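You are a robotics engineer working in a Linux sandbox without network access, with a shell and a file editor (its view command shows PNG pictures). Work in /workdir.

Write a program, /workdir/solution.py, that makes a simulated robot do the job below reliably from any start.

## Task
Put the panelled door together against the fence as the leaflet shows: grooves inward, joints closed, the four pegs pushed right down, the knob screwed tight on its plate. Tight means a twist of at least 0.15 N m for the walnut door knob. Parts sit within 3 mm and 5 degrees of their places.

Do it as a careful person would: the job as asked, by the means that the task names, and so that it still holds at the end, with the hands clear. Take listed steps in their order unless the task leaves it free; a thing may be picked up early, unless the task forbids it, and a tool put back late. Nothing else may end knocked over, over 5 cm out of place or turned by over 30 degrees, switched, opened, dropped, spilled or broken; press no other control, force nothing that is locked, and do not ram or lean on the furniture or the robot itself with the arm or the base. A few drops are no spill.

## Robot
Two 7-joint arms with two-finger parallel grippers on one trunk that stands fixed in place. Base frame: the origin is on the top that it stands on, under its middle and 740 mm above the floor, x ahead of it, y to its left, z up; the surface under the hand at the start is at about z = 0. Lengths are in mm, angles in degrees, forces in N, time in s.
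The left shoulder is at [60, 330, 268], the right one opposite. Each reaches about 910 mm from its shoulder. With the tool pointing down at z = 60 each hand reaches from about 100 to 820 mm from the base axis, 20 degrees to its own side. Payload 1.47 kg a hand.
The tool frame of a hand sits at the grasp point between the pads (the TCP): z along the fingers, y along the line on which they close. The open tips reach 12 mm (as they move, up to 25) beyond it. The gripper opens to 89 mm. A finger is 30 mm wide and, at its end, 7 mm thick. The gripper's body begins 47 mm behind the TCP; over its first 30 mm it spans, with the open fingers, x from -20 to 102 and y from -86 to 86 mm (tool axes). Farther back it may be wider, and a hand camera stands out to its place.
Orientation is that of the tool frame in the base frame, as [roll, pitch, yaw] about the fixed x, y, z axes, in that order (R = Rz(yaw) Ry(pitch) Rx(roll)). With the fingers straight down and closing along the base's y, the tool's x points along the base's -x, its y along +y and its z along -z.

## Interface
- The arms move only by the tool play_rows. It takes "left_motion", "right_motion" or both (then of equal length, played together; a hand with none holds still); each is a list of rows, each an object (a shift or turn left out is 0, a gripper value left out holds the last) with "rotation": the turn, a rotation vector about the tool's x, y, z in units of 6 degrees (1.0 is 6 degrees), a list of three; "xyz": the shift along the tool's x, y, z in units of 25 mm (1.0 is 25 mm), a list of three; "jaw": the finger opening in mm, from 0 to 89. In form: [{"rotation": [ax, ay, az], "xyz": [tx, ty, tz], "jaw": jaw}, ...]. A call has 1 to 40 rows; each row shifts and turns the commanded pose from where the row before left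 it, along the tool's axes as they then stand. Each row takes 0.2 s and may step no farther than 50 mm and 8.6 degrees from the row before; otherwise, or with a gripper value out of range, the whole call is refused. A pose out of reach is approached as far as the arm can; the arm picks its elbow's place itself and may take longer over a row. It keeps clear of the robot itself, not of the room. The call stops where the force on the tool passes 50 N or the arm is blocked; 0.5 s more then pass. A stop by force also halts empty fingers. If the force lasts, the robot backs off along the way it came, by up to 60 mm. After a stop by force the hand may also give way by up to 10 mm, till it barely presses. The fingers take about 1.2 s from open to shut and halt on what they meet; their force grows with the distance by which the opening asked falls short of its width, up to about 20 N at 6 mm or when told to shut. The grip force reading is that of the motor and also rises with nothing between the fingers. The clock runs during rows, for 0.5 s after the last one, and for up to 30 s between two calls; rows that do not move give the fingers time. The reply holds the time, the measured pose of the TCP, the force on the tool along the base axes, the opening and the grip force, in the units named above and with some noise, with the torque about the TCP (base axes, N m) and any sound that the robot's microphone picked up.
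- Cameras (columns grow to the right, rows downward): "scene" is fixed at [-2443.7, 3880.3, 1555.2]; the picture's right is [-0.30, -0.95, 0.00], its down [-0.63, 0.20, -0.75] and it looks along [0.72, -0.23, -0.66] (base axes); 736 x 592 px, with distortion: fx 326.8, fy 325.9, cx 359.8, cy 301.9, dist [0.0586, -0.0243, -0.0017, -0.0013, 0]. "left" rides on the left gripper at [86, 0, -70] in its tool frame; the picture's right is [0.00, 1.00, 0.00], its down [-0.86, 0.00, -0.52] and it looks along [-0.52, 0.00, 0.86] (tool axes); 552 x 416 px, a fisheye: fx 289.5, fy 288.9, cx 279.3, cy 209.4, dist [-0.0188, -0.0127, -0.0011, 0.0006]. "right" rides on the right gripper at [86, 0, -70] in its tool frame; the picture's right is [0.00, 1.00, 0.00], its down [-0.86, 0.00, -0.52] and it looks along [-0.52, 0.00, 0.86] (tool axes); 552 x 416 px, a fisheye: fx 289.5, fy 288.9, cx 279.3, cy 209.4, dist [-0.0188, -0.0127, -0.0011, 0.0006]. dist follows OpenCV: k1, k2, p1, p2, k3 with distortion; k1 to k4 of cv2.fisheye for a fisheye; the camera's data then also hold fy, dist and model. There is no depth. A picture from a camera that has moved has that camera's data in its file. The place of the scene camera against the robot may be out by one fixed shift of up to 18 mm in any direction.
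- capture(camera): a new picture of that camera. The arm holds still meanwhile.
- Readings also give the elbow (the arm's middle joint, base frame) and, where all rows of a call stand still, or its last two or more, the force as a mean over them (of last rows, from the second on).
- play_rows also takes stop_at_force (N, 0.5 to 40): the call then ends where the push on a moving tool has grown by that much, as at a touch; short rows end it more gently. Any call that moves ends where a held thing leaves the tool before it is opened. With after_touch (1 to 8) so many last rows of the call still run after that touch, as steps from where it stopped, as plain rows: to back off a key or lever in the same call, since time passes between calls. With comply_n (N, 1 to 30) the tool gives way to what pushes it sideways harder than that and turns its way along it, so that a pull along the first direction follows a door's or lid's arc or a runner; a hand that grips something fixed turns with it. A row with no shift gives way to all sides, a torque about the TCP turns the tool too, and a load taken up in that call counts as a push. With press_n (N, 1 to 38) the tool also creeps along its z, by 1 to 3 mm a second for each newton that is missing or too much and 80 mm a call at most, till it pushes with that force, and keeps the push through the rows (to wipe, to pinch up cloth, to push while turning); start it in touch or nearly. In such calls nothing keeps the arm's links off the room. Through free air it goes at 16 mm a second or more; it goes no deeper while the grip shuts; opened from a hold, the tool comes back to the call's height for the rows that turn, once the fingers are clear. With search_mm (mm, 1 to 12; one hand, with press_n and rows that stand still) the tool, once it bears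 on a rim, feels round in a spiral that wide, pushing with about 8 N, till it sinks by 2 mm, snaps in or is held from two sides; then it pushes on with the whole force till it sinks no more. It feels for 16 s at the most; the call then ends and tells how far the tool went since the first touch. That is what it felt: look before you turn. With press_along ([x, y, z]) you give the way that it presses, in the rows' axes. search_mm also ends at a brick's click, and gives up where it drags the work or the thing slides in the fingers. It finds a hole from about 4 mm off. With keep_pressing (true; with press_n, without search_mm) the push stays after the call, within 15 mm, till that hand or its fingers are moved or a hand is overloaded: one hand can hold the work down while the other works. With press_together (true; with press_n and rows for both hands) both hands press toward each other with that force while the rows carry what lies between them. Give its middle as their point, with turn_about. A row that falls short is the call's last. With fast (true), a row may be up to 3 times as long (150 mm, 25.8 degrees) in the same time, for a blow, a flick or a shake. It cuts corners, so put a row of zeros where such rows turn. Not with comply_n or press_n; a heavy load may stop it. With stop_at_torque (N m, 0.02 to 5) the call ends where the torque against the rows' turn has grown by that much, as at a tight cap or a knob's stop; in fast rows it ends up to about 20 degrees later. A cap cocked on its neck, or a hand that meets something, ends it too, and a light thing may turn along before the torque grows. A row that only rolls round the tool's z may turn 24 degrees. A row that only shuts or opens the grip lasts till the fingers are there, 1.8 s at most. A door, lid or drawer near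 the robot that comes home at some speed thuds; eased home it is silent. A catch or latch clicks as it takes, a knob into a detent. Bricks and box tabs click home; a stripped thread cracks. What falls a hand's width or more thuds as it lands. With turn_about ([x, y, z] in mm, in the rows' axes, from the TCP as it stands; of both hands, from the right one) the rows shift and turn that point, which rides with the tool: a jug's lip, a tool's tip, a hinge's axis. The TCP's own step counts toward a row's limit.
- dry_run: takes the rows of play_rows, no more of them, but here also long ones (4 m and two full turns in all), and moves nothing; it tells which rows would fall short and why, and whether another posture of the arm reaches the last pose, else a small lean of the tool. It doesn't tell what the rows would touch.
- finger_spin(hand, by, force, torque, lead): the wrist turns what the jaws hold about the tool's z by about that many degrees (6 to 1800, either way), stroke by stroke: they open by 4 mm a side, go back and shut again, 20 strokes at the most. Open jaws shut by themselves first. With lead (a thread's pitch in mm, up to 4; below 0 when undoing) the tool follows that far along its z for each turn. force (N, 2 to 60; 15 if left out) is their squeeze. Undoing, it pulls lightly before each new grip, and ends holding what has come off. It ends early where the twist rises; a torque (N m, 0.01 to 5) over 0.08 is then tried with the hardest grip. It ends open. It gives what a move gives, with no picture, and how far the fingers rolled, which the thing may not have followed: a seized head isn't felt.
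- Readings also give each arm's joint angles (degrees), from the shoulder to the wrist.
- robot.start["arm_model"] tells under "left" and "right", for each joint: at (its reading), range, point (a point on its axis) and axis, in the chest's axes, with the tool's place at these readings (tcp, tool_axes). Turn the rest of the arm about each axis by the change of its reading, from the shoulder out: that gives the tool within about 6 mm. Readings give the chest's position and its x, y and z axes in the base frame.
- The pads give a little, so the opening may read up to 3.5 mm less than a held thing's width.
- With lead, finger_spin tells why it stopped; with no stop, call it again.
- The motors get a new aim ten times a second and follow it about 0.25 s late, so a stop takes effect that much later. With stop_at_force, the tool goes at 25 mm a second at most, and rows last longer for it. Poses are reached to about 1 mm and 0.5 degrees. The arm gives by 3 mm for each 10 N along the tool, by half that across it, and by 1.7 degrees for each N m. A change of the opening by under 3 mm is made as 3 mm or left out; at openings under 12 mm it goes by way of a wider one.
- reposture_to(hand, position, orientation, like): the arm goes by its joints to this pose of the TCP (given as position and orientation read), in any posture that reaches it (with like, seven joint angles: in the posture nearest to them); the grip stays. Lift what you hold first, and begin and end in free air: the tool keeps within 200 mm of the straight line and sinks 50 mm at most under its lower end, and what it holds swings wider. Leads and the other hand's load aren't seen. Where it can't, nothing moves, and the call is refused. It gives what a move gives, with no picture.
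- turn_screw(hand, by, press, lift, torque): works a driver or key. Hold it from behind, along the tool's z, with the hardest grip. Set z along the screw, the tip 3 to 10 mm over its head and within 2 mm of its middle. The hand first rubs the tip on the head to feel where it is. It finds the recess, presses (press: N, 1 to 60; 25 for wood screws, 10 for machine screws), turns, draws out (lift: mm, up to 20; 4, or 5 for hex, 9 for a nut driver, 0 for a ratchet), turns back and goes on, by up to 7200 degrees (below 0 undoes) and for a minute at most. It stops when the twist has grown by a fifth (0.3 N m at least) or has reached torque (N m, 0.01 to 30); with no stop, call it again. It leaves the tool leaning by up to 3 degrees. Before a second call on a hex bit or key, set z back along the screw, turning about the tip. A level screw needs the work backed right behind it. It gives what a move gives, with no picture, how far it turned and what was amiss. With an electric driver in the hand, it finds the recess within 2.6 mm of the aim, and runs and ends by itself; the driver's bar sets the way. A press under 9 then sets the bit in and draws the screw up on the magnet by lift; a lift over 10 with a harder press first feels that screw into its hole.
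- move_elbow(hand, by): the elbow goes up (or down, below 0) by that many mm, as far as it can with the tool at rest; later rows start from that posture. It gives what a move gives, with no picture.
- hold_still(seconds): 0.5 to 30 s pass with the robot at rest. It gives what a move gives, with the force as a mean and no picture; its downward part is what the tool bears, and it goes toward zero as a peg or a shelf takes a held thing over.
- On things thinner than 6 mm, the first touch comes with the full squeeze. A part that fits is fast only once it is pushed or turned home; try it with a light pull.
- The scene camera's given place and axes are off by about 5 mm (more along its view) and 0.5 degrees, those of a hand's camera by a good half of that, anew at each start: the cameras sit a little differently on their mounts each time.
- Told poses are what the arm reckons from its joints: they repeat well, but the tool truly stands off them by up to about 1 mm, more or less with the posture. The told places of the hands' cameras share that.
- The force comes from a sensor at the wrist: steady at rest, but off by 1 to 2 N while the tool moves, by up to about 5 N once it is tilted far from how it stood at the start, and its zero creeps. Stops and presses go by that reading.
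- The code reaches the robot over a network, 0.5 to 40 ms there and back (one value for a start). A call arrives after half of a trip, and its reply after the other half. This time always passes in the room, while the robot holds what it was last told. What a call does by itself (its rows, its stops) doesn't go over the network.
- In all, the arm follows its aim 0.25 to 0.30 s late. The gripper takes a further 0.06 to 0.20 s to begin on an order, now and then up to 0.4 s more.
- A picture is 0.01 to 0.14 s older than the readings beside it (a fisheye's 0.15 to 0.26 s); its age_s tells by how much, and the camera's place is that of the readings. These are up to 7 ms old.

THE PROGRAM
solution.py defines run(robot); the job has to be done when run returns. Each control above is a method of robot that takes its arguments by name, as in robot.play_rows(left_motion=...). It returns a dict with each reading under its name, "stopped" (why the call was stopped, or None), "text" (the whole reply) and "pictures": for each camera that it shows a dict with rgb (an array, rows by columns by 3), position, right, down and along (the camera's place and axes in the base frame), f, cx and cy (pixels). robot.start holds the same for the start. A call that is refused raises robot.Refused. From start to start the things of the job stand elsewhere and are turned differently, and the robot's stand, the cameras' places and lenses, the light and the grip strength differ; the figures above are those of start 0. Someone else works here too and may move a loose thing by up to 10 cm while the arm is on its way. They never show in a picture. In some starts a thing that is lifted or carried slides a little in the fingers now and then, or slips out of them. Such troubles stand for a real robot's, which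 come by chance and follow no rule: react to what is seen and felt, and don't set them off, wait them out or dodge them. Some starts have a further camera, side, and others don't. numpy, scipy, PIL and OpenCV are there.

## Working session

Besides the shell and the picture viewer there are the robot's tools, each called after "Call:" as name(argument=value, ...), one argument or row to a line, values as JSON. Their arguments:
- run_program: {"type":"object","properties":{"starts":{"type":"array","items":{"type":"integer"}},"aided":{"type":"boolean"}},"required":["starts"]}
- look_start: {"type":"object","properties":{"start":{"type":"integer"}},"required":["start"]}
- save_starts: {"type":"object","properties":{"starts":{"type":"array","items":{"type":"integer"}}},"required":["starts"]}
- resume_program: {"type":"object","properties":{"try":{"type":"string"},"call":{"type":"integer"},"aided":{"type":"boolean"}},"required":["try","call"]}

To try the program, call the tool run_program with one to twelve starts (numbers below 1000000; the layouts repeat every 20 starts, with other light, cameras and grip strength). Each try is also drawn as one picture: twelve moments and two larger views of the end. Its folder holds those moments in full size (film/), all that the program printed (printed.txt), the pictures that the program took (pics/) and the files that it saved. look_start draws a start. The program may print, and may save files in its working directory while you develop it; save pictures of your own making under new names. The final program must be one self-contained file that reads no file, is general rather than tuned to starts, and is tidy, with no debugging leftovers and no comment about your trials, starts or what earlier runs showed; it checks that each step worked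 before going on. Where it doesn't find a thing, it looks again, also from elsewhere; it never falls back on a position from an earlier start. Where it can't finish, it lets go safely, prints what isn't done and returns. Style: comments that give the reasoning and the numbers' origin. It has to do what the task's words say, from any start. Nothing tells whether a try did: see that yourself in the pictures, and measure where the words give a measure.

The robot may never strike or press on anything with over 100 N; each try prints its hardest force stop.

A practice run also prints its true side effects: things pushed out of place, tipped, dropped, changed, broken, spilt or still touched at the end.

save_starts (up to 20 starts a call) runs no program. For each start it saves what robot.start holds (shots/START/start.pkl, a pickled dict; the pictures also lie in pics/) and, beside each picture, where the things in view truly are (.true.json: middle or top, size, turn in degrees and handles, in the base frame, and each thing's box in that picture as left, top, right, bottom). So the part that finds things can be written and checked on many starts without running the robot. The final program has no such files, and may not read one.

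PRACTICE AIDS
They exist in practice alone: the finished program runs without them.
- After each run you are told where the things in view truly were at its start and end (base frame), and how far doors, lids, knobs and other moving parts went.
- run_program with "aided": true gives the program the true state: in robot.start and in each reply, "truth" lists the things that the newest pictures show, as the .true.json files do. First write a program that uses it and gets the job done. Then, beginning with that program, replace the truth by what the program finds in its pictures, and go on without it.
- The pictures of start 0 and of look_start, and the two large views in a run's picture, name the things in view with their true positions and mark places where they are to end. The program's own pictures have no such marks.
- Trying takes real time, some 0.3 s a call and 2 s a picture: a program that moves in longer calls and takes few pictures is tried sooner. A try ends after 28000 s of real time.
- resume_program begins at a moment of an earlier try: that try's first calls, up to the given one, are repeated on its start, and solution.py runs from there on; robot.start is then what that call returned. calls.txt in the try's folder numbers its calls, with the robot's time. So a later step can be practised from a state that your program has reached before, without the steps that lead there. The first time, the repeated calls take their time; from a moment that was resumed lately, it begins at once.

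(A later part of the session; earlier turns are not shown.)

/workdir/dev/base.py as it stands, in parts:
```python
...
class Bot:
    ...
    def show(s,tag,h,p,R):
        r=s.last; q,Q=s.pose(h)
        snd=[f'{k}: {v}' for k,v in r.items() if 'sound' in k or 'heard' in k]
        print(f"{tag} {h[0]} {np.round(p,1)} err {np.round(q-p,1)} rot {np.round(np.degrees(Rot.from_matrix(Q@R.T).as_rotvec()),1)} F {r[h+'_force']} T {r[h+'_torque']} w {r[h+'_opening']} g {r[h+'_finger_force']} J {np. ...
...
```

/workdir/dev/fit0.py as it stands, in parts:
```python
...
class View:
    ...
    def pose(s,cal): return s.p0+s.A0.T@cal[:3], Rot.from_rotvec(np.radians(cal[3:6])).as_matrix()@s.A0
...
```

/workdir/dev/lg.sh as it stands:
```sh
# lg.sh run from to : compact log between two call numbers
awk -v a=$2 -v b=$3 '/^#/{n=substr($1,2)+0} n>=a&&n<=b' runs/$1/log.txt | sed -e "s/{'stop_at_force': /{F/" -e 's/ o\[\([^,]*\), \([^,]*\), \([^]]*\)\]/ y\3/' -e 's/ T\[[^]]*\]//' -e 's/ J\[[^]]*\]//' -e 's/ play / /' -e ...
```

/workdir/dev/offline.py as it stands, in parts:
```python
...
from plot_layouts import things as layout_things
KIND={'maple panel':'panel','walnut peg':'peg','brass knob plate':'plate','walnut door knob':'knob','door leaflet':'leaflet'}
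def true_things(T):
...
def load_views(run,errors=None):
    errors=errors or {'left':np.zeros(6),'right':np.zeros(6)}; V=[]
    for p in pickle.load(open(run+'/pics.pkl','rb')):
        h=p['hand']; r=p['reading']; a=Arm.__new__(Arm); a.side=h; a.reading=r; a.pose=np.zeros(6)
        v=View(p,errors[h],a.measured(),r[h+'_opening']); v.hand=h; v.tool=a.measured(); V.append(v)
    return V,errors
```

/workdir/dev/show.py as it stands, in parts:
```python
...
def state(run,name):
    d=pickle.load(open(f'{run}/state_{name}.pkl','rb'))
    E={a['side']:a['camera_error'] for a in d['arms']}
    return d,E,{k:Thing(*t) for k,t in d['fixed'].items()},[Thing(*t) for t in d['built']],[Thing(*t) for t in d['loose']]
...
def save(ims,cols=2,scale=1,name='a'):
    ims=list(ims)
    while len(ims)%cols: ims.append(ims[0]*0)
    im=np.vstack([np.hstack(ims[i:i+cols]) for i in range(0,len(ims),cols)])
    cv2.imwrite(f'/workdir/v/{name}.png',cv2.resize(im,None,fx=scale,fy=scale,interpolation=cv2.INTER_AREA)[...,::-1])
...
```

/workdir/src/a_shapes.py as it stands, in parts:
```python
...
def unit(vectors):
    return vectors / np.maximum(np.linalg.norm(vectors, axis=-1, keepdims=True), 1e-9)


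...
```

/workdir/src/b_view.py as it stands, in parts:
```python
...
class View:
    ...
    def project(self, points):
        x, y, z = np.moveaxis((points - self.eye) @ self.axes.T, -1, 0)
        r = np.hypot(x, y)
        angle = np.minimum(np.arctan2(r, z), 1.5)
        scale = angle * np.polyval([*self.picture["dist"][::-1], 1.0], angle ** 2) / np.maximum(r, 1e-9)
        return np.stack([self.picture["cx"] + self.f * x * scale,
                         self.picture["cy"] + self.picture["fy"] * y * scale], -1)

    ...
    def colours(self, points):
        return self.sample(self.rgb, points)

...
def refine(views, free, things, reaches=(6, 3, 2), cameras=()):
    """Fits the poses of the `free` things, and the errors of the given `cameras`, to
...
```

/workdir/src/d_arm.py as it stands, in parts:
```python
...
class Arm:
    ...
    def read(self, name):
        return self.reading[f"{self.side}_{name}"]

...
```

```bash
cd /workdir; grep -n "===" runs/012_start0/log.txt | cut -c1-200; bash dev/lg.sh 012_start0 1 100 x
```

```text
70:=== state 8 after call 42
124:=== state 9 after call 71
152:=== state 10 after call 92
176:=== state 11 after call 109
202:=== state 12 after call 128
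227:=== state 13 after call 146
254:=== state 14 after call 166
276:=== state 15 after call 181
#1 r t526.8 p[189.5,351.1,71.9] y10.3 F[1.7,0.7,0.2] w88.8 g0.0 
#2 cap right -> pic 0
< end rail[183.5 474.2 40.2]
 groove {-1: np.float32(0.5856941)}
> bring end rail[183.5 474.2 220.2] ..
> drag end rail[183.5 474.2 220.2]
#3 r t529.8 p[330.7,-72.8,71.8] y13.3 F[1.2,0.7,0.2] w88.8 g0.0 
#4 r t533.0 p[387.0,-241.7,319.8] y14.8 F[1.4,0.7,-0.2] w88.8 g0.1 
#5 r t534.9 p[388.1,-418.7,430.0] y-15.2 F[1.1,0.5,0.3] w88.8 g0.1 
#6 l t536.9 p[388.4,241.3,319.9] y-15.0 F[0.5,0.3,0.1] w66.0 g0.1 
#7 l t540.0 p[285.3,415.1,74.5] y-30.8 F[0.2,0.1,-0.1] w0.0 g16.6 
#8 l t541.6 p[222.9,519.6,74.7] y-40.5 F[0.4,-0.3,0.1] w0.0 g16.3 
#9 l t542.9 p[183.3,474.3,76.0] y-40.6 F[1.0,-0.3,0.1] w0.0 g16.3 
#10 cap left -> pic 1
< end rail[182.6 473. 220.3]
#11 l {F20.0} t545.3 p[182.7,472.6,42.6] y-40.6 F[-0.3,-2.7,8.4] w0.0 g16.3 
#12 l {F20.0} t546.7 p[201.3,478.0,42.6] y-40.6 F[-2.8,-0.3,7.9] w0.0 g16.3 
#13 l t548.4 p[222.9,519.7,73.9] y-40.5 F[0.5,0.1,0.0] w0.0 g16.7 
#14 cap left -> pic 2
< end rail[201. 478.2 220.3]
> take end rail[201. 478.2 220.3] G(left,-35.0,0)
#15 l t551.9 p[227.5,501.3,74.5] y40.1 F[0.7,0.2,-0.1] w45.6 g0.1 
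#16 cap left -> pic 3
< end rail[201.2 478.2 220.2]
> seize end rail[201.2 478.2 220.2] G(left,-35.0,0)
#17 l {F8.0} t554.7 p[228.6,500.6,27.5] y40.1 F[0.5,0.2,0.2] w45.6 g0.0 
#18 l t555.9 p[228.5,500.5,27.5] y40.1 F[0.3,0.3,0.2] w36.0 g20.4 
#19 l t556.8 p[227.6,499.9,59.3] y40.1 F[0.5,0.2,-0.5] w36.0 g19.9 
> lay end rail[200.9 477.5 220.2] G(left,-35.3,0) end rail[316.7 -95.6 0. ]
#20 l t559.2 p[317.4,361.2,59.2] y-30.4 F[0.6,0.6,-0.4] w36.0 g19.5 
#21 l t561.8 p[342.3,175.6,59.6] y-101.4 F[0.6,0.0,-0.3] w36.0 g19.6 
#22 l t565.1 p[281.9,-95.6,59.7] y-179.7 F[0.5,0.0,-0.5] w36.0 g20.1 
#23 l {F10.0} t567.1 p[282.2,-95.6,27.5] y-179.7 F[0.7,0.2,-0.4] w36.0 g20.3 
#24 l t568.2 p[282.2,-95.6,27.5] y180.0 F[0.7,0.2,0.1] w47.2 g0.1 
#25 l t569.6 p[281.7,-95.0,73.9] y180.0 F[0.6,-0.1,0.0] w47.2 g0.1 
#26 cap left -> pic 4
< end rail[316.8 -94.7 0.1]
#27 l t573.5 p[367.9,175.0,73.5] y-47.8 F[0.4,0.1,0.0] w47.2 g0.1 
#28 l t576.7 p[388.6,242.7,319.9] y-15.1 F[0.6,0.2,-0.1] w47.2 g0.0 
#29 l t578.6 p[388.2,418.7,429.5] y15.0 F[0.5,0.2,0.1] w47.2 g0.1 
#30 r t580.6 p[388.2,-241.6,319.5] y14.8 F[1.3,0.4,0.4] w88.8 g0.0 
#31 r t583.6 p[341.6,-94.3,95.1] y0.0 F[1.3,0.5,0.3] w60.0 g0.0 
#32 cap right -> pic 5
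< end rail[316.9 -95.7 -0. ]
 off 7 end rail [-33.83 -22.13 -0.03] built [[-0.8,0.0,-0.0],[-0.5,2.0,1.2],[0.2,-0.3,-0.2],[-0.5,1.0,-0.4],[0.4,-0.8,-0.2],[-0.5,1.2,-0.2],[0.1,0.4,-
> slide 7 end rail[316.9 -95.7 -0. ] .. Hold(width=24,tips=3,offsets=()) 79.0
> seize end rail[316.9 -95.7 -0. ] G(right,-79.0,180) Hold(width=24,tips=3,offsets=())
#33 r t585.9 p[237.7,-96.4,76.0] y0.1 F[1.4,0.6,0.1] w34.0 g0.1 
#34 r {F8.0} t588.7 p[237.7,-95.3,28.2] y0.1 F[1.1,0.7,0.6] w34.0 g0.1 
#35 r t589.8 p[237.7,-95.3,28.2] y0.1 F[1.1,0.7,0.6] w24.0 g19.7 
#36 r {F10.0} t591.8 p[241.7,-84.0,28.1] y0.1 F[1.0,-0.4,2.8] w24.0 g19.7 
#37 r {F10.0} t593.7 p[241.9,-74.2,28.3] y0.0 F[1.8,-1.0,3.7] w24.0 g19.5 
#38 r {F20.0} t597.7 p[271.2,-73.2,28.3] y0.2 F[-0.3,0.6,4.0] w24.0 g20.0 
#39 r t598.8 p[271.8,-73.7,27.8] y0.1 F[1.5,0.6,0.1] w31.6 g0.0 
#40 r t600.2 p[271.7,-73.6,74.5] y-0.3 F[1.2,0.7,0.1] w31.2 g0.0 
#41 r t602.2 p[370.8,-73.7,94.6] y0.2 F[1.3,0.7,0.1] w60.4 g0.0 
#42 cap right -> pic 6
< end rail[350.1 -72.6 0.5]
 off 7 end rail [-0.56 0.68 0.42] built [[-0.7,-0.0,-0.0],[-0.7,1.6,0.4],[0.2,-0.6,-0.2],[-1.2,1.3,-0.4],[0.4,-1.1,-0.2],[-0.5,0.9,-0.2],[0.1,0.1,-0.1
=== state 8 after call 42
> fit 8
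> bring knob stile[350.1 280. 360.3] ..
> take knob stile[350.1 280. 360.3] G(right,0.0,0)
#43 r t608.5 p[350.6,280.5,73.3] y-179.7 F[1.3,0.4,0.3] w46.4 g0.1 
#44 cap right -> pic 7
< knob stile[351. 279.9 360.3]
> seize knob stile[351. 279.9 360.3] G(right,0.0,0)
#45 r {F8.0} t611.3 p[350.9,279.9,27.0] y-179.8 F[1.3,0.7,0.5] w46.4 g0.1 
#46 r t613.0 p[350.9,279.8,28.0] y-179.8 F[1.6,0.7,1.0] w36.0 g19.9 
#47 r t614.0 p[350.7,279.9,58.7] y-179.8 F[1.6,0.4,-1.1] w36.0 g20.1 
> lay knob stile[350.9 279.9 360.2] G(right,-0.1,0) knob stile[240.6 39.7 -90. ]
#48 r t617.6 p[240.6,39.7,60.0] y90.1 F[1.3,0.6,-0.5] w36.0 g19.7 
#49 r {F10.0} t619.5 p[240.4,39.7,27.7] y90.1 F[1.3,1.1,0.6] w36.0 g19.4 
#50 r t620.7 p[240.5,39.8,27.6] y90.1 F[1.3,0.8,0.2] w47.6 g0.1 
#51 r t622.0 p[240.6,40.0,73.0] y90.1 F[1.4,0.8,0.5] w47.6 g0.1 
#52 cap right -> pic 8
< knob stile[240.6 40.4 270.2]
#53 r t625.7 p[370.7,154.0,95.0] y0.0 F[1.4,0.6,0.4] w59.6 g0.0 
#54 cap right -> pic 9
< end rail[350.4 152.6 179.9]
 off 1 end rail [-0.14 -0.18 -0.09] built [[-0.7,-0.0,-0.0],[-0.1,-0.2,-0.1],[0.2,-0.6,-0.2],[-1.2,1.3,-0.4],[0.4,-1.1,-0.2],[-0.5,0.9,-0.2],[-0.3,-11
#55 r t628.4 p[370.1,-74.2,95.4] y0.0 F[1.4,0.8,0.3] w59.6 g0.1 
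#56 cap right -> pic 10
< end rail[350.2 -73. -0.1]
 off 7 end rail [-0.52 0.28 -0.18] built [[-0.7,-0.0,-0.0],[-0.3,1.4,0.4],[0.2,-0.6,-0.2],[-0.5,1.3,-0.4],[0.4,-1.1,-0.2],[-0.5,0.9,-0.2],[-0.3,-11.6,
#57 r t631.0 p[265.3,40.8,94.9] y0.1 F[1.4,0.6,0.3] w59.6 g0.1 
#58 cap right -> pic 11
< knob stile[240.3 40.3 270.2]
 off 8 knob stile [-38.29 0.61 0.14] built [[-0.7,-0.0,-0.0],[-0.4,0.5,0.1],[0.2,-0.6,-0.2],[-0.5,1.3,-0.4],[0.4,-1.1,-0.2],[-0.5,0.9,-0.2],[-0.0,-10.
> slide 8 knob stile[240.3 40.3 270.2] ..
> seize knob stile[240.3 40.3 270.2] G(right,-0.0,0) Hold(width=36,tips=3,offsets=(0,25,-25,50,-50))
#59 r t635.0 p[240.6,39.9,74.9] y90.1 F[1.4,0.4,0.1] w45.6 g0.0 
#60 r {F8.0} t637.8 p[240.8,40.1,27.2] y90.0 F[1.3,0.5,0.1] w45.6 g0.1 
#61 r t639.1 p[240.7,40.1,27.2] y90.0 F[1.4,0.6,0.1] w36.0 g19.8 
#62 r {F10.0} t640.7 p[246.5,39.2,27.2] y90.0 F[0.9,0.4,0.8] w36.0 g19.9 
#63 r {F20.0} t642.8 p[258.3,40.0,27.3] y90.0 F[1.2,0.7,1.6] w36.0 g20.0 
#64 r t644.0 p[258.3,39.8,27.6] y90.1 F[-0.7,0.8,0.8] w43.2 g0.0 
#65 r t645.3 p[258.2,39.4,73.8] y90.0 F[1.2,0.3,0.2] w43.6 g0.0 
> push [240.43 39.99 0.03] 22.198041018953973 30 70
#66 r t649.0 p[221.9,40.2,68.9] y0.0 F[1.1,0.6,0.5] w69.6 g0.0 
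#67 r {F8.0} t651.5 p[221.4,39.4,22.0] y0.0 F[1.3,0.6,0.2] w69.6 g0.1 
#68 r {F30.0} t656.1 p[245.6,39.8,22.3] y0.1 F[-5.3,0.6,2.3] w69.6 g0.0 
#69 r t658.0 p[222.0,40.2,69.2] y0.0 F[1.3,0.4,0.1] w69.6 g0.1 
#70 r t659.9 p[304.4,39.1,94.4] y0.0 F[1.3,0.4,0.3] w59.6 g0.1 
#71 cap right -> pic 12
< knob stile[278. 39.8 -90. ]
 off 8 knob stile [-0.64 0.21 -0.02] built [[-0.6,0.0,-0.0],[-0.4,0.6,0.1],[0.2,-0.5,-0.2],[-0.5,1.4,-0.4],[0.4,-1.0,-0.2],[-0.5,1.0,-0.2],[-0.0,-10.0
=== state 9 after call 71
> take peg[407.7 394.1 0.1] G(left,0.0,180)
#72 r t662.7 p[387.7,-243.0,95.1] y14.9 F[1.5,0.5,0.5] w59.6 g0.0 
#73 r t665.0 p[387.0,-242.2,320.7] y14.8 F[1.2,0.7,0.2] w59.6 g0.0 
#74 r t667.0 p[388.1,-417.8,430.2] y-15.3 F[1.1,0.9,0.1] w59.6 g0.0 
#75 l t669.0 p[389.3,241.9,319.8] y-14.9 F[0.5,0.2,0.2] w47.2 g0.2 
#76 l t672.1 p[407.1,394.3,78.3] y0.3 F[0.3,0.2,0.0] w18.4 g0.1 
#77 cap left -> pic 13
< peg block[429.7 415.5 0.1]
> seize peg[407.7 393.5 0.1] G(left,0.0,180)
#78 l {F8.0} t674.1 p[408.4,393.0,52.9] y0.2 F[0.2,0.2,0.3] w18.4 g0.0 
#79 l t675.5 p[408.4,393.0,52.8] y0.2 F[0.2,0.1,0.3] w8.0 g20.2 
#80 l t676.4 p[408.1,393.0,85.3] y0.2 F[0.7,0.2,0.2] w8.0 g20.1 
#81 l t679.5 p[361.9,186.5,83.7] y-34.1 F[0.4,0.4,0.2] w8.0 g20.2 
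#82 l t682.5 p[417.0,-73.4,83.5] y-60.3 F[0.4,0.5,0.2] w8.0 g19.5 
#83 cap left -> pic 14
< hinge stile[422.3 40.6 89.9]
#84 l t683.7 p[418.5,-72.7,71.5] y-60.3 F[0.3,0.4,0.2] w8.0 g20.3 
#85 l {F4.0} t685.6 p[418.8,-73.0,61.8] y-60.3 F[0.6,0.4,0.2] w8.0 g20.0 
#86 l {F20.0} t687.8 p[418.7,-73.0,48.6] y-60.3 F[-0.2,1.7,4.7] w8.0 g20.0 
#87 l t689.4 p[418.7,-73.0,48.6] y-60.3 F[0.7,0.4,0.1] w20.0 g0.0 
#88 l t690.7 p[418.8,-72.6,75.5] y-60.3 F[0.3,0.2,0.2] w20.0 g0.1 
#89 cap left -> pic 15
#90 l t691.9 p[418.8,-72.7,75.5] y-60.3 F[0.4,0.3,0.3] w0.0 g16.7 
#91 l {F25.0} t695.3 p[419.2,-74.5,62.1] y-60.3 F[-1.5,1.7,10.4] w0.0 g14.1 
#92 l t696.4 p[418.0,-72.6,80.6] y-60.3 F[0.4,0.2,0.2] w0.0 g16.5 
=== state 10 after call 92
> take peg[407.7 438.1 0.1] G(left,0.0,150)
#93 l t699.5 p[410.4,267.4,78.5] y-39.9 F[0.9,0.4,0.3] w18.0 g0.1 
#94 l t701.2 p[405.9,438.3,78.4] y-29.9 F[0.6,0.3,0.2] w18.0 g0.0 
#95 cap left -> pic 16
< peg block[429.6 416.1 0. ]
> seize peg[407.6 438.8 0. ] G(left,0.0,150)
#96 l {F8.0} t703.2 p[407.4,438.4,52.9] y-29.9 F[0.4,0.4,0.4] w18.0 g0.0 
#97 l t704.6 p[407.4,438.4,53.0] y-29.9 F[0.4,0.5,0.4] w8.0 g20.2 
#98 l t705.5 p[407.1,438.4,85.5] y-29.9 F[0.6,0.4,0.2] w8.0 g19.7 
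#99 l t708.3 p[419.2,153.5,83.1] y-60.0 F[0.2,0.5,0.3] w8.0 g19.7 
#100 cap left -> pic 17
< hinge stile[422.2 40.6 90.1]
```

```bash
cd /workdir; W=260 bash dev/lg.sh 012_start0 101 181 x | grep -v '^> seize'; grep "^#17[5-8]" runs/012_start0/log.txt | cut -c1-700; cat runs/012_start0/printed.txt | head -0
```

```text
#101 l t709.5 p[418.3,153.7,71.5] y-60.0 F[0.5,0.4,0.3] w8.0 g20.1 
#102 l {F4.0} t711.5 p[418.2,153.9,62.5] y-60.0 F[0.4,0.5,0.3] w8.0 g19.8 
#103 l {F20.0} t713.6 p[418.3,153.6,48.8] y-60.0 F[-1.2,0.8,4.8] w8.0 g20.3 
#104 l t715.2 p[418.2,153.7,48.8] y-60.0 F[0.6,0.2,0.1] w20.0 g0.1 
#105 l t716.5 p[417.9,154.1,75.0] y-60.0 F[0.6,0.2,0.2] w20.0 g0.1 
#106 cap left -> pic 18
#107 l t717.7 p[417.9,154.1,75.0] y-60.0 F[0.5,0.2,0.2] w0.0 g16.9 
#108 l {F25.0} t721.1 p[419.5,153.0,62.3] y-60.0 F[-3.7,2.0,13.5] w0.0 g14.1 
#109 l t722.2 p[418.0,153.9,80.8] y-60.0 F[0.6,0.2,0.2] w0.0 g16.6 
=== state 11 after call 109
> take peg[451.7 394.2 0.1] G(left,0.0,180)
#110 l t725.6 p[451.1,394.7,78.1] y0.1 F[0.6,0.1,0.3] w18.0 g0.0 
#111 cap left -> pic 19
< peg block[429.6 415.8 0. ]
#112 l {F8.0} t727.6 p[452.1,393.5,52.7] y0.1 F[0.2,0.4,0.2] w18.0 g0.1 
#113 l t728.8 p[452.1,393.5,52.7] y0.1 F[0.2,0.4,0.3] w8.0 g20.1 
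#114 l t729.7 p[451.5,393.6,85.0] y0.1 F[0.8,0.3,0.2] w8.0 g19.8 
#115 l t732.5 p[282.4,152.7,81.9] y-29.7 F[0.7,0.4,0.3] w8.0 g19.9 
#116 cap left -> pic 20
< knob stile[278.2 41.1 -90. ]
#117 l t733.7 p[283.0,153.6,70.7] y-29.7 F[0.4,0.1,0.3] w8.0 g19.9 
#118 l t735.1 p[282.9,153.7,70.5] y-29.7 F[0.6,0.2,0.5] w8.0 g20.3 
#119 l t736.4 p[281.8,153.9,70.5] y-29.7 F[0.6,0.0,0.4] w8.0 g19.8 
#120 l t737.8 p[282.7,153.9,70.7] y-29.7 F[0.6,0.0,0.3] w8.0 g19.7 
#121 l {F4.0} t739.5 p[282.0,153.8,62.0] y-29.7 F[0.6,0.3,0.4] w8.0 g20.2 
#122 l {F20.0} t741.7 p[282.6,153.6,48.7] y-29.7 F[-0.5,0.8,4.8] w8.0 g19.9 
#123 l t743.0 p[282.5,153.7,48.6] y-29.7 F[0.4,0.2,0.4] w20.0 g0.1 
#124 l t744.4 p[282.0,153.9,75.6] y-29.7 F[0.7,0.3,0.3] w20.0 g0.0 
#125 cap left -> pic 21
#126 l t745.8 p[282.1,153.8,75.6] y-29.7 F[0.7,0.2,0.3] w0.0 g16.6 
#127 l {F25.0} t749.1 p[283.3,152.9,62.0] y-29.8 F[-4.1,1.1,15.7] w0.0 g13.8 
#128 l t750.3 p[282.4,153.9,80.6] y-29.7 F[0.7,0.4,0.4] w0.0 g16.4 
=== state 12 after call 128
> take peg[451.7 438.2 0.1] G(left,0.0,150)
#129 l t752.5 p[388.8,331.9,78.8] y-29.8 F[0.6,0.2,0.5] w18.0 g0.0 
#130 l t754.1 p[452.9,438.7,78.5] y-30.0 F[0.6,0.2,0.3] w18.0 g0.0 
#131 cap left -> pic 22
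< peg block[429.5 415.5 0. ]
#132 l {F8.0} t756.1 p[452.2,437.7,53.9] y-30.0 F[0.6,0.2,0.4] w18.0 g0.0 
#133 l t757.2 p[452.1,437.7,53.7] y-30.0 F[0.5,0.3,0.4] w8.0 g19.9 
#134 l t758.2 p[451.3,437.8,85.4] y-30.0 F[0.7,0.1,0.2] w8.0 g19.9 
#135 l t761.2 p[367.0,183.7,82.9] y-30.0 F[0.6,0.3,0.3] w8.0 g20.2 
#136 l t763.3 p[281.8,-71.1,82.7] y-30.0 F[0.5,0.3,0.3] w8.0 g19.6 
#137 cap left -> pic 23
< knob stile[278.2 41.2 -89.9]
#138 l t765.4 p[282.9,-72.4,72.3] y-30.0 F[0.7,0.3,0.2] w8.0 g19.6 
#139 l {F4.0} t767.3 p[282.8,-71.9,62.6] y-29.9 F[0.7,0.1,0.3] w8.0 g20.1 
#140 l {F20.0} t769.5 p[282.9,-72.7,49.7] y-30.0 F[-0.3,1.6,5.4] w8.0 g20.2 
#141 l t770.8 p[282.8,-72.6,49.7] y-29.9 F[0.6,0.3,0.1] w20.0 g0.0 
#142 l t772.2 p[282.8,-72.3,74.2] y-29.9 F[0.6,0.1,0.3] w20.0 g0.1 
#143 cap left -> pic 24
#144 l t773.4 p[282.9,-72.3,74.2] y-29.9 F[0.7,0.1,0.3] w0.0 g15.9 
#145 l {F25.0} t776.5 p[283.6,-74.4,62.2] y-29.9 F[-0.8,1.7,13.5] w0.0 g14.5 
#146 l t777.7 p[282.4,-71.7,79.7] y-29.9 F[0.8,0.4,0.2] w0.0 g16.5 
=== state 13 after call 146
> take plate[ 374.9 -359.8 -0.2] G(right,0.0,210)
#147 l t780.5 p[375.9,201.8,80.6] y-17.1 F[0.7,0.2,0.1] w0.0 g16.0 
#148 l t783.1 p[390.2,240.8,320.5] y-15.1 F[0.7,0.3,0.3] w0.0 g16.2 
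#149 l t785.0 p[388.8,417.0,431.2] y14.8 F[0.7,0.2,0.3] w0.0 g16.3 
#150 r t787.0 p[388.5,-242.2,319.8] y15.1 F[1.5,0.2,-0.1] w59.6 g0.0 
#151 r t790.0 p[374.8,-360.3,75.1] y29.7 F[1.6,0.6,-0.2] w35.6 g0.1 
#152 cap right -> pic 25
< plate stand[ 375.1 -359.6 -0.1]
#153 r {F8.0} t792.4 p[375.3,-360.4,36.2] y29.7 F[1.4,0.6,-0.1] w35.6 g0.1 
#154 r t793.5 p[375.3,-360.4,36.3] y29.7 F[1.4,0.5,0.2] w26.0 g19.7 
#155 r t794.5 p[375.5,-360.3,68.7] y29.7 F[1.5,0.4,-0.5] w26.0 g20.3 
#156 r t796.9 p[327.0,-159.4,68.5] y30.1 F[1.4,0.4,-0.2] w26.0 g20.2 
#157 r t800.0 p[277.4,40.8,74.5] y30.1 F[1.5,0.5,-0.6] w26.0 g19.7 
#158 cap right -> pic 26
< knob stile[278.1 40.3 -89.9]
#159 r t801.3 p[278.2,40.6,56.7] y30.1 F[1.5,0.2,-0.2] w26.0 g20.1 
#160 cap right -> pic 27
#161 r {F4.0} t802.6 p[278.3,40.7,54.7] y30.1 F[1.5,0.5,0.1] w26.0 g20.1 stopped in row 4 (right hand): the force on the tool changed by as much as was asked; the commanded pose now lies on the row's line,as far along as t {'stopped in row 4 (right hand)': "th
#162 r {'press_n': 10.0,'search_mm': 5.0} t817.0 p[282.0,44.1,43.0] y30.1 F[0.6,0.6,1.4] w26.0 g19.9 stopped in row 8 (right hand): it sank and bears again,or is held from two sides; the commanded pose is now the measured one {'the right tool went since the fi
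#163 r {F8.0} t817.8 p[282.1,44.3,43.0] y30.1 F[1.1,0.5,0.5] w26.0 g20.1 
#164 r t818.7 p[282.1,44.2,42.9] y30.1 F[1.0,0.5,0.0] w36.8 g0.0 
#165 r t820.1 p[282.3,44.5,74.5] y30.1 F[1.3,0.2,-0.3] w36.8 g0.1 
#166 cap right -> pic 28
=== state 14 after call 166
> take knob[ 288.4 -202.1 -3.5] G(right,0.0,210)
#167 r t822.8 p[288.2,-201.8,75.3] y26.5 F[1.5,0.5,0.0] w36.8 g0.1 
#168 cap right -> pic 29
< knob[ 286.8 -203. -3.5]
#169 r {F8.0} t825.2 p[286.9,-203.1,35.9] y26.4 F[1.3,0.0,0.1] w36.8 g0.0 
#170 r t826.3 p[286.9,-203.0,36.0] y26.4 F[1.3,0.2,0.2] w27.6 g19.8 
#171 r t827.3 p[286.4,-203.3,68.0] y26.5 F[1.2,0.2,-0.1] w27.6 g19.7 
#172 r t830.3 p[277.8,40.3,90.1] y59.8 F[1.3,0.4,0.1] w27.6 g19.7 
#173 cap right -> pic 30
< knob stile[268.9 40.4 -89.2]
#174 r t831.8 p[268.7,40.2,67.9] y59.8 F[1.4,0.6,0.1] w27.6 g19.6 
#175 r {F4.0} t833.4 p[268.8,40.4,64.4] y59.9 F[1.4,0.4,0.4] w27.6 g20.1 stopped in row 5 (right hand): the force on the tool changed by as much as was asked; the commanded pose now lies on the row's line,as far along as t {'stopped in row 5 (right hand)': "th
#176 fing r {'by': 1800,'lead': 1.0,'torque': 0.22} t896.7 p[268.2,40.7,60.9] y-89.8 F[1.7,0.3,-0.1] w41.6 g0.1 {'fingers rolled': 1050.0,'strokes': 7}
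#177 fing r {'by': 1800,'lead': 1.0,'torque': 0.22} t957.7 p[268.2,40.7,58.6] y-90.1 F[1.6,0.5,-0.4] w41.2 g0.0 {'fingers rolled': 900.0,'strokes': 6}
#178 fing r {'by': 1800,'lead': 1.0,'torque': 0.22} t991.8 p[268.2,40.1,57.7] y72.6 F[1.7,0.4,0.5] w41.2 g0.1 the twist at the wrist rose to the torque asked for {'fingers rolled': 182.0,'strokes': 4}
#179 r t992.7 p[268.2,40.1,57.7] y72.6 F[1.7,0.5,0.5] w52.4 g0.0 
#180 r t993.9 p[267.8,40.8,83.2] y72.6 F[1.8,0.2,0.2] w52.4 g0.1 
#181 cap right -> pic 31
=== state 15 after call 181
#175 play r {'stop_at_force': 4.0} t833.4 p[268.8, 40.4, 64.4] o[179.8, 0.2, 59.9] F[1.4, 0.4, 0.4] T[-0.05, 0.21, 0.0] w27.6 g20.1 J[35, 9, 25, 137, -7, 34, 6] e[122, -258, 549] stopped in row 5 (right hand): the force on the tool changed by as much as was asked; the commanded pose now lies on the row's line, as far along as t {'stopped in row 5 (right hand)': "the force on the tool changed by as much as was asked; the commanded pose now lies on the row's line, as far along as the tool got"}
#176 fing r {'by': 1800, 'lead': 1.0, 'torque': 0.22} t896.7 p[268.2, 40.7, 60.9] o[179.2, -0.5, -89.8] F[1.7, 0.3, -0.1] T[-0.04, 0.26, 0.01] w41.6 g0.1 J[47, 9, 12, 137, -2, 34, 152] e[116, -251, 549]  {'fingers rolled': 1050.0, 'strokes': 7}
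#177 fing r {'by': 1800, 'lead': 1.0, 'torque': 0.22} t957.7 p[268.2, 40.7, 58.6] o[179.4, -0.8, -90.1] F[1.6, 0.5, -0.4] T[-0.06, 0.24, 0.0] w41.2 g0.0 J[47, 9, 12, 137, -3, 34, 153] e[117, -249, 548]  {'fingers rolled': 900.0, 'strokes': 6}
#178 fing r {'by': 1800, 'lead': 1.0, 'torque': 0.22} t991.8 p[268.2, 40.1, 57.7] o[-179.5, 1.1, 72.6] F[1.7, 0.4, 0.5] T[-0.06, 0.26, 0.01] w41.2 g0.1 J[29, 10, 30, 136, -9, 35, -5] e[134, -257, 547] the twist at the wrist rose to the torque asked for {'fingers rolled': 182.0, 'strokes': 4}
```

```bash
cd /workdir; cat > dev/t.py <<'E'
exec(open('/workdir/dev/show.py').read())
d,E,fixed,built,loose=state('runs/012_start0',13)
V,_=load_views('runs/012_start0',E)
save([V[i].picture['rgb'] for i in (12,25,26,27,28,29,30,31,24)],3,1)
E
python3 dev/t.py; grep "^#162" runs/012_start0/log.txt | cut -c250-700
```

```text
in, or is held from two sides; the commanded pose is now the measured one {'the right tool went since the first touch': [3.4, 3.1, -11.3], 'stopped in row 8 (right hand)': 'it sank and bears again, or is held from two sides; the commanded pose is now the measured one'}
```

View /workdir/v/a.png

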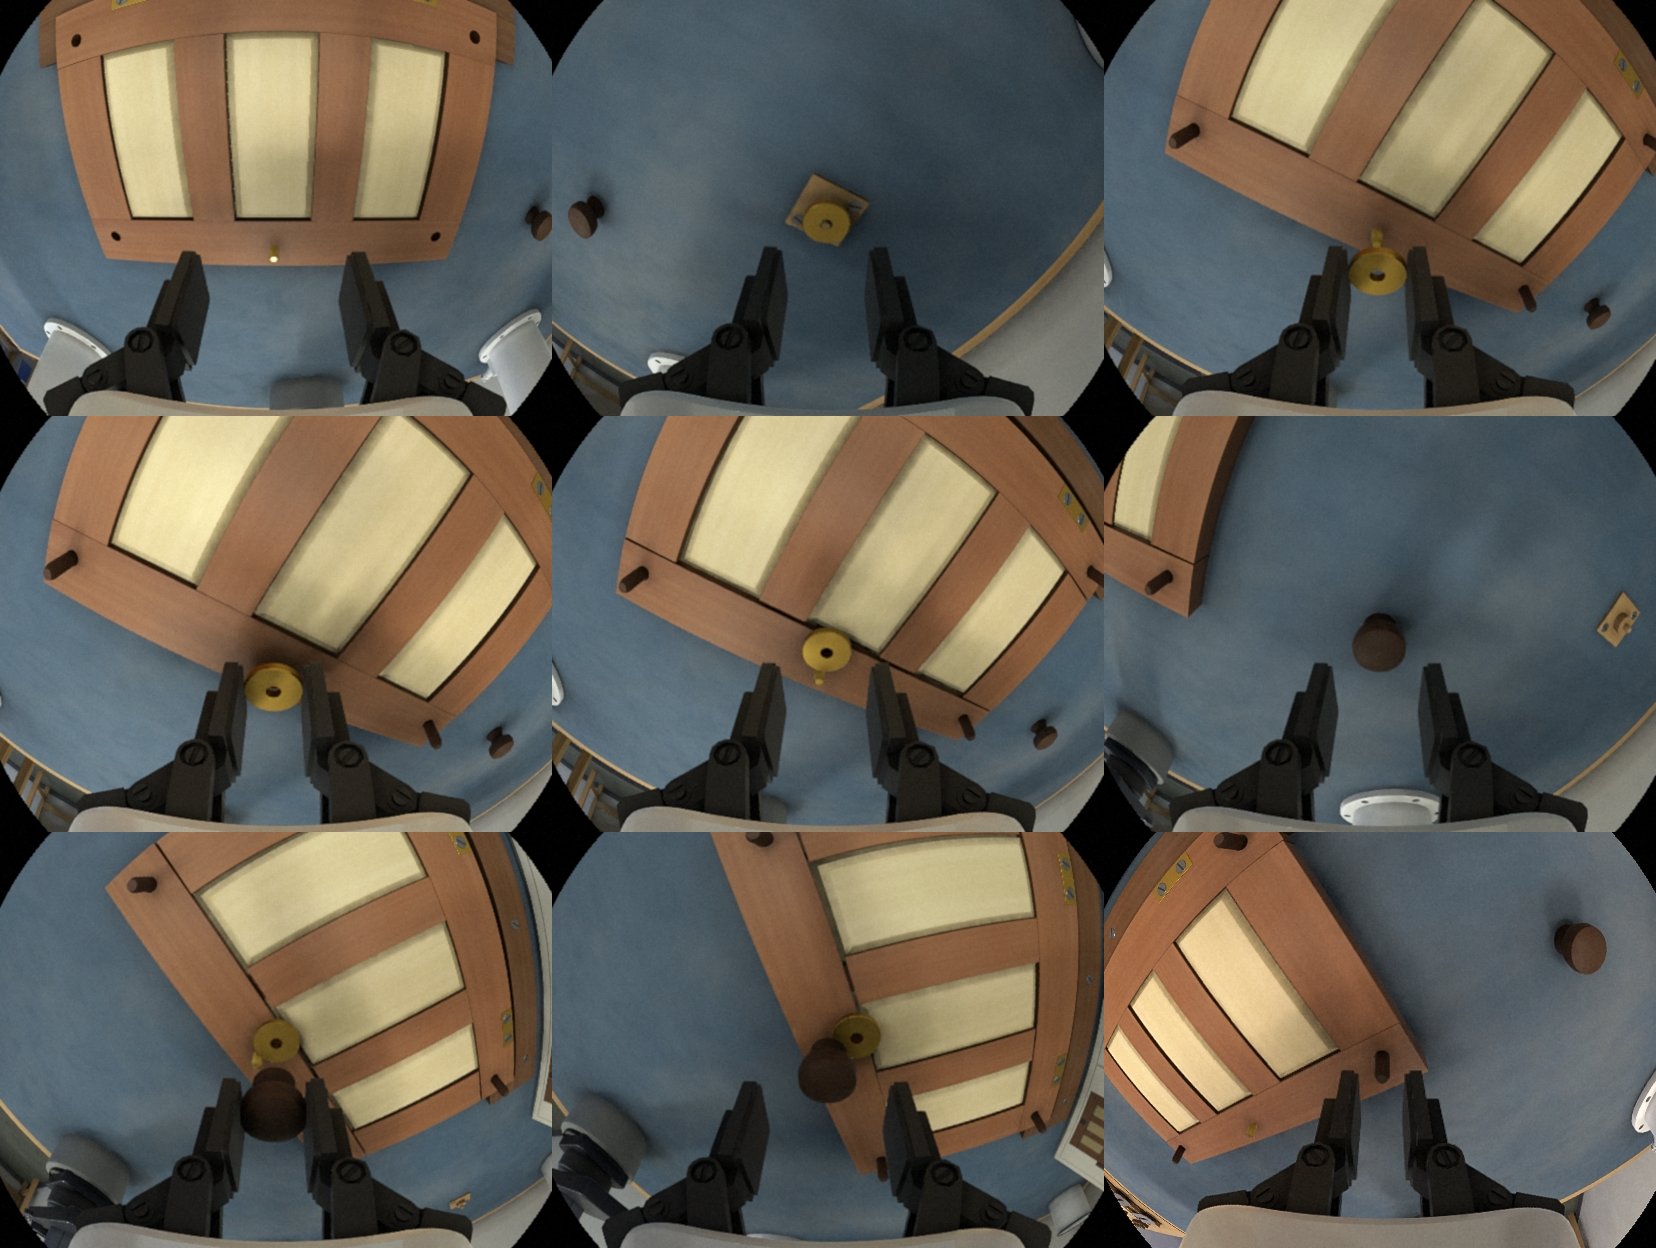

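```bash
cd /workdir; cat > dev/t.py <<'E'
exec(open('/workdir/dev/show.py').read())
d,E,fixed,built,loose=state('runs/012_start0',13)
V,_=load_views('runs/012_start0',E)
def rect(v,c,z,r=22,s=.1,yaw=0):
    g=np.stack(np.meshgrid(np.arange(-r,r,s),np.arange(-r,r,s),indexing='ij'),-1)[::-1,::-1]
    P=np.dstack([g+c,np.full(g.shape[:2],z)])
    px=v.project(P).astype(np.float32)
    im=cv2.remap(v.picture['rgb'],px,None,cv2.INTER_CUBIC).copy()
    n=len(g)//2
    for k in range(-20,21,5):
        cv2.line(im,(n+int(k/s),n-4),(n+int(k/s),n+4),(255,0,0),1); cv2.line(im,(n-4,n+int(k/s)),(n+4,n+int(k/s)),(255,0,0),1)
    return im
ims=[]
st=built[8]; print(st.pose)
for i,z in ((12,28.5),(12,18),(26,28.5),(26,18),(24,28.5),(24,18)):
    refine([V[i]],[st],built+list(fixed.values()),(7,3,2)); print(st.pose,V[i].eye)
    ims.append(rect(V[i],st.pose[:2],z))
for i in (26,27):
    ims.append(rect(V[i],V[i].tool[:2],V[i].tool[2]-25.8+4)); print(V[i].tool)
ims.append(rect(V[25],np.array([375.1,-359.6]),14))
ims.append(rect(V[25],np.array([375.1,-359.6]),4))
ims.append(rect(V[30],V[30].tool[:2],V[30].tool[2]-36+22))
ims.append(rect(V[29],np.array([286.8,-203]),22))
save(ims,4,.9)
E
python3 dev/t.py
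```

```text
[278.22  41.17 -89.91]
[277.86  40.13 -89.99] [392.4   36.   163.34]
[277.86  40.12 -89.99] [392.4   36.   163.34]
[278.06  40.34 -89.87] [354.86  82.51 143.25]
[278.06  40.34 -89.87] [354.86  82.51 143.25]
[277.95  40.99 -89.89] [ 359.26 -116.92  149.85]
[277.95  40.99 -89.89] [ 359.26 -116.92  149.85]
[ 277.4    40.8    74.5  -149.9    -0.36    0.02]
[ 278.2    40.6    56.7  -149.9    -0.27    0.07]
```

View /workdir/v/a.png

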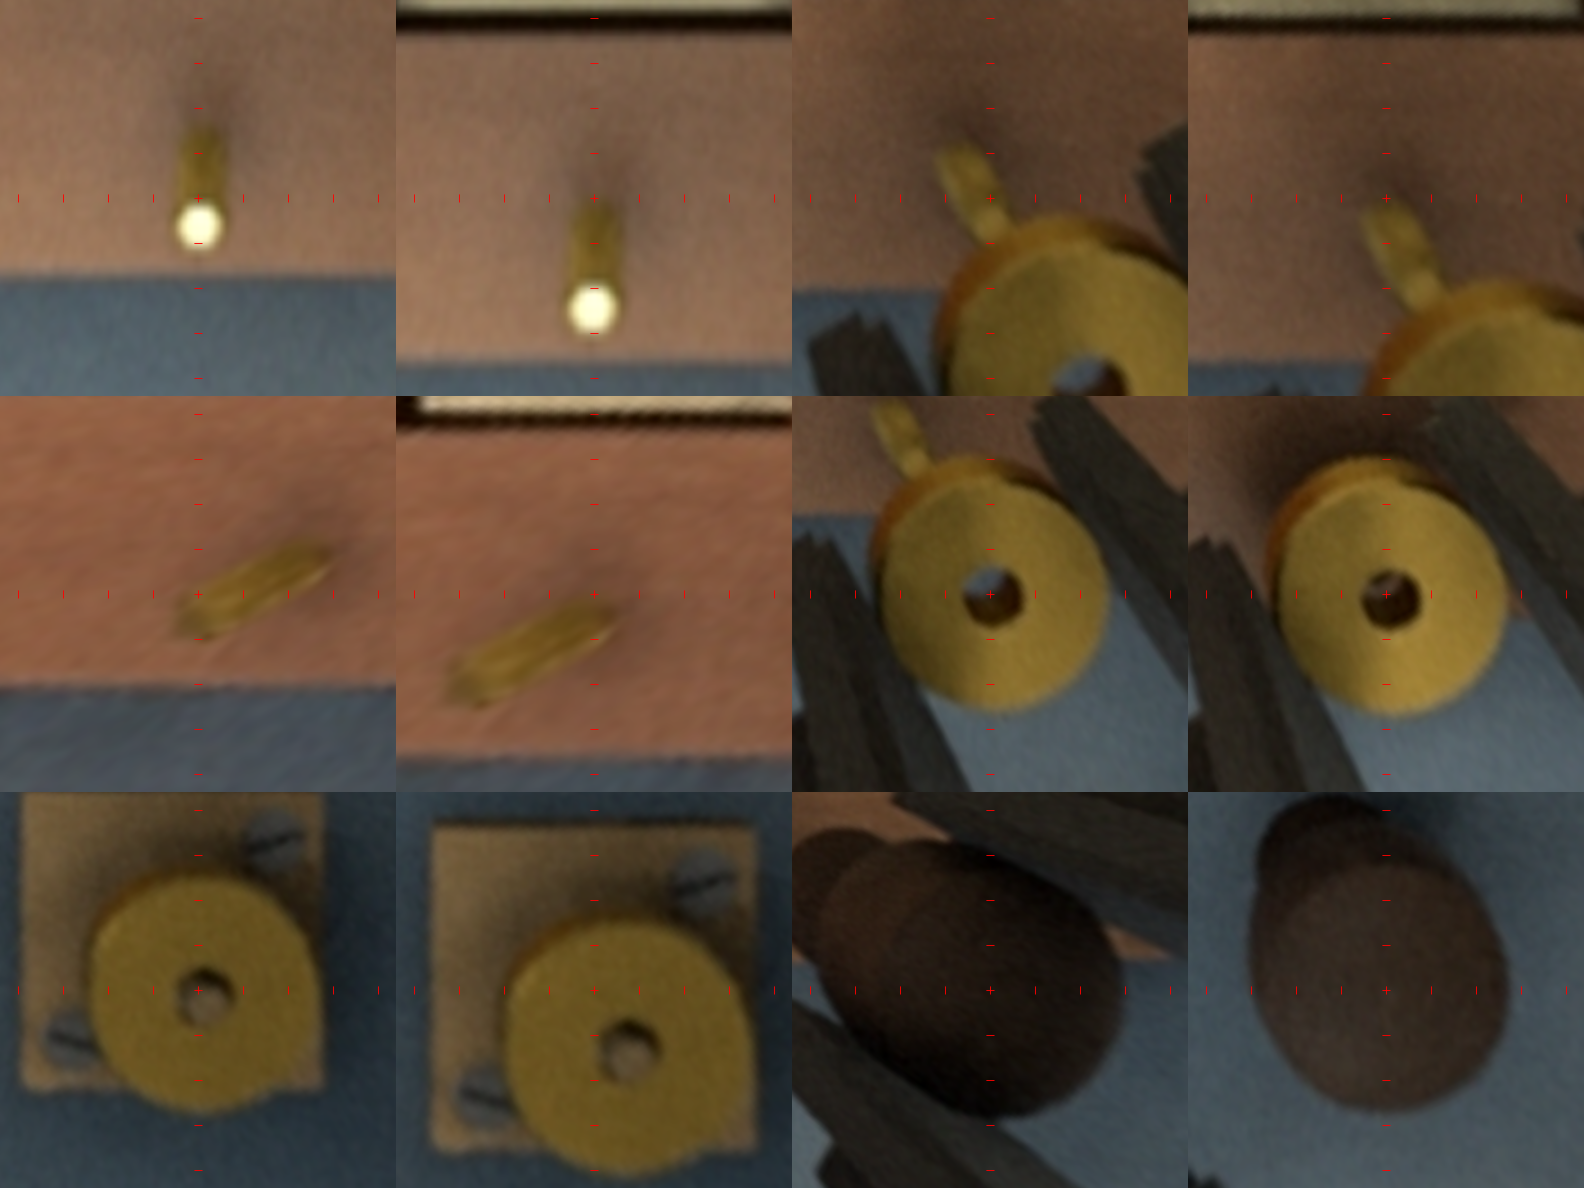

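```bash
cd /workdir; cat > dev/t.py <<'E'
exec(open('/workdir/dev/show.py').read())
d,E,fixed,built,loose=state('runs/012_start0',13)
V,_=load_views('runs/012_start0',E)
for i in (29,31):
  for t in V[i].picture['truth']:
    if 'knob' in t['name'] or 'peg' in t['name']: print(t)
V2,_=load_views('runs/011_start0',E)
k=[t for t in V[29].picture['truth'] if t['name']=='walnut door knob'][0]['centre']
c=np.array([k[0],k[1],0.])
ims=[]
for v in V[:30]+V2:
    d=v.eye-c; el=np.degrees(np.arctan2(d[2]-14,np.hypot(*d[:2])))
    if np.linalg.norm(d)<260 and np.isfinite(v.colours(np.array([c+[0,0,14]]))).all():
        r=unit(np.array([-d[1],d[0],0])); up=unit(np.cross(d-[0,0,14],r))
        g=np.stack(np.meshgrid(np.arange(-22,22,.125),np.arange(-22,22,.125),indexing='xy'),-1)
        P=c+[0,0,14]+g[...,:1]*r-g[...,1:]*up
        im=cv2.remap(v.picture['rgb'],v.project(P).astype(np.float32),None,cv2.INTER_CUBIC)
        im=(255*(im/255.)**.6).astype(np.uint8)
        cv2.putText(im,f'{el:.0f} {np.linalg.norm(d):.0f}',(5,20),0,.7,(255,255,255)); ims.append(im)
print(len(ims)); save(ims[:8],4,1)
E
python3 dev/t.py
```

```text
{'name': 'knob stile', 'centre': [269.0, 40.0, 14.0], 'size': [262.0, 36.0, 28.0], 'yaw': -89.0, 'tilt': 0, 'foot_top_z': [0.0, 29.0]}
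{'name': 'walnut peg', 'centre': [409.0, 152.0, 19.0], 'size': [8.0, 8.0, 38.0], 'yaw': -135.0, 'tilt': 0, 'foot_top_z': [0.0, 38.0]}
{'name': 'walnut peg', 'centre': [275.0, -72.0, 19.0], 'size': [8.0, 8.0, 38.0], 'yaw': -75.0, 'tilt': 0, 'foot_top_z': [0.0, 38.0]}
{'name': 'walnut peg', 'centre': [412.0, -74.0, 19.0], 'size': [8.0, 8.0, 38.0], 'yaw': -165.0, 'tilt': 0, 'foot_top_z': [0.0, 38.0]}
{'name': 'walnut peg', 'centre': [272.0, 154.0, 19.0], 'size': [8.0, 8.0, 38.0], 'yaw': -104.0, 'tilt': 0, 'foot_top_z': [0.0, 38.0]}
{'name': 'brass knob plate', 'centre': [281.0, 44.0, 20.0], 'size': [26.0, 26.0, 4.0], 'yaw': -91.0, 'tilt': 0, 'foot_top_z': [18.0, 23.0]}
{'name': 'walnut door knob', 'centre': [288.0, -202.0, 14.0], 'size': [28.0, 28.0, 27.0], 'yaw': -89.0, 'tilt': 0, 'foot_top_z': [0.0, 27.0]}
{'name': 'knob stile', 'centre': [271.0, 42.0, 14.0], 'size': [262.0, 36.0, 28.0], 'yaw': -90.0, 'tilt': 0, 'foot_top_z': [0.0, 29.0]}
{'name': 'walnut peg', 'centre': [413.0, 153.0, 19.0], 'size': [8.0, 8.0, 38.0], 'yaw': -135.0, 'tilt': 0, 'foot_top_z': [0.0, 38.0]}
{'name': 'walnut peg', 'centre': [276.0, -72.0, 19.0], 'size': [8.0, 8.0, 38.0], 'yaw': -75.0, 'tilt': 0, 'foot_top_z': [0.0, 38.0]}
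{'name': 'walnut peg', 'centre': [412.0, -73.0, 19.0], 'size': [8.0, 8.0, 38.0], 'yaw': -167.0, 'tilt': 0, 'foot_top_z': [0.0, 38.0]}
{'name': 'walnut peg', 'centre': [275.0, 155.0, 19.0], 'size': [8.0, 8.0, 38.0], 'yaw': -105.0, 'tilt': 0, 'foot_top_z': [0.0, 38.0]}
{'name': 'brass knob plate', 'centre': [285.0, 47.0, 20.0], 'size': [26.0, 26.0, 4.0], 'yaw': -85.0, 'tilt': 0, 'foot_top_z': [18.0, 23.0]}
{'name': 'walnut door knob', 'centre': [268.0, 42.0, 36.0], 'size': [28.0, 28.0, 27.0], 'yaw': -24.0, 'tilt': 0, 'foot_top_z': [22.0, 49.0]}
10
```

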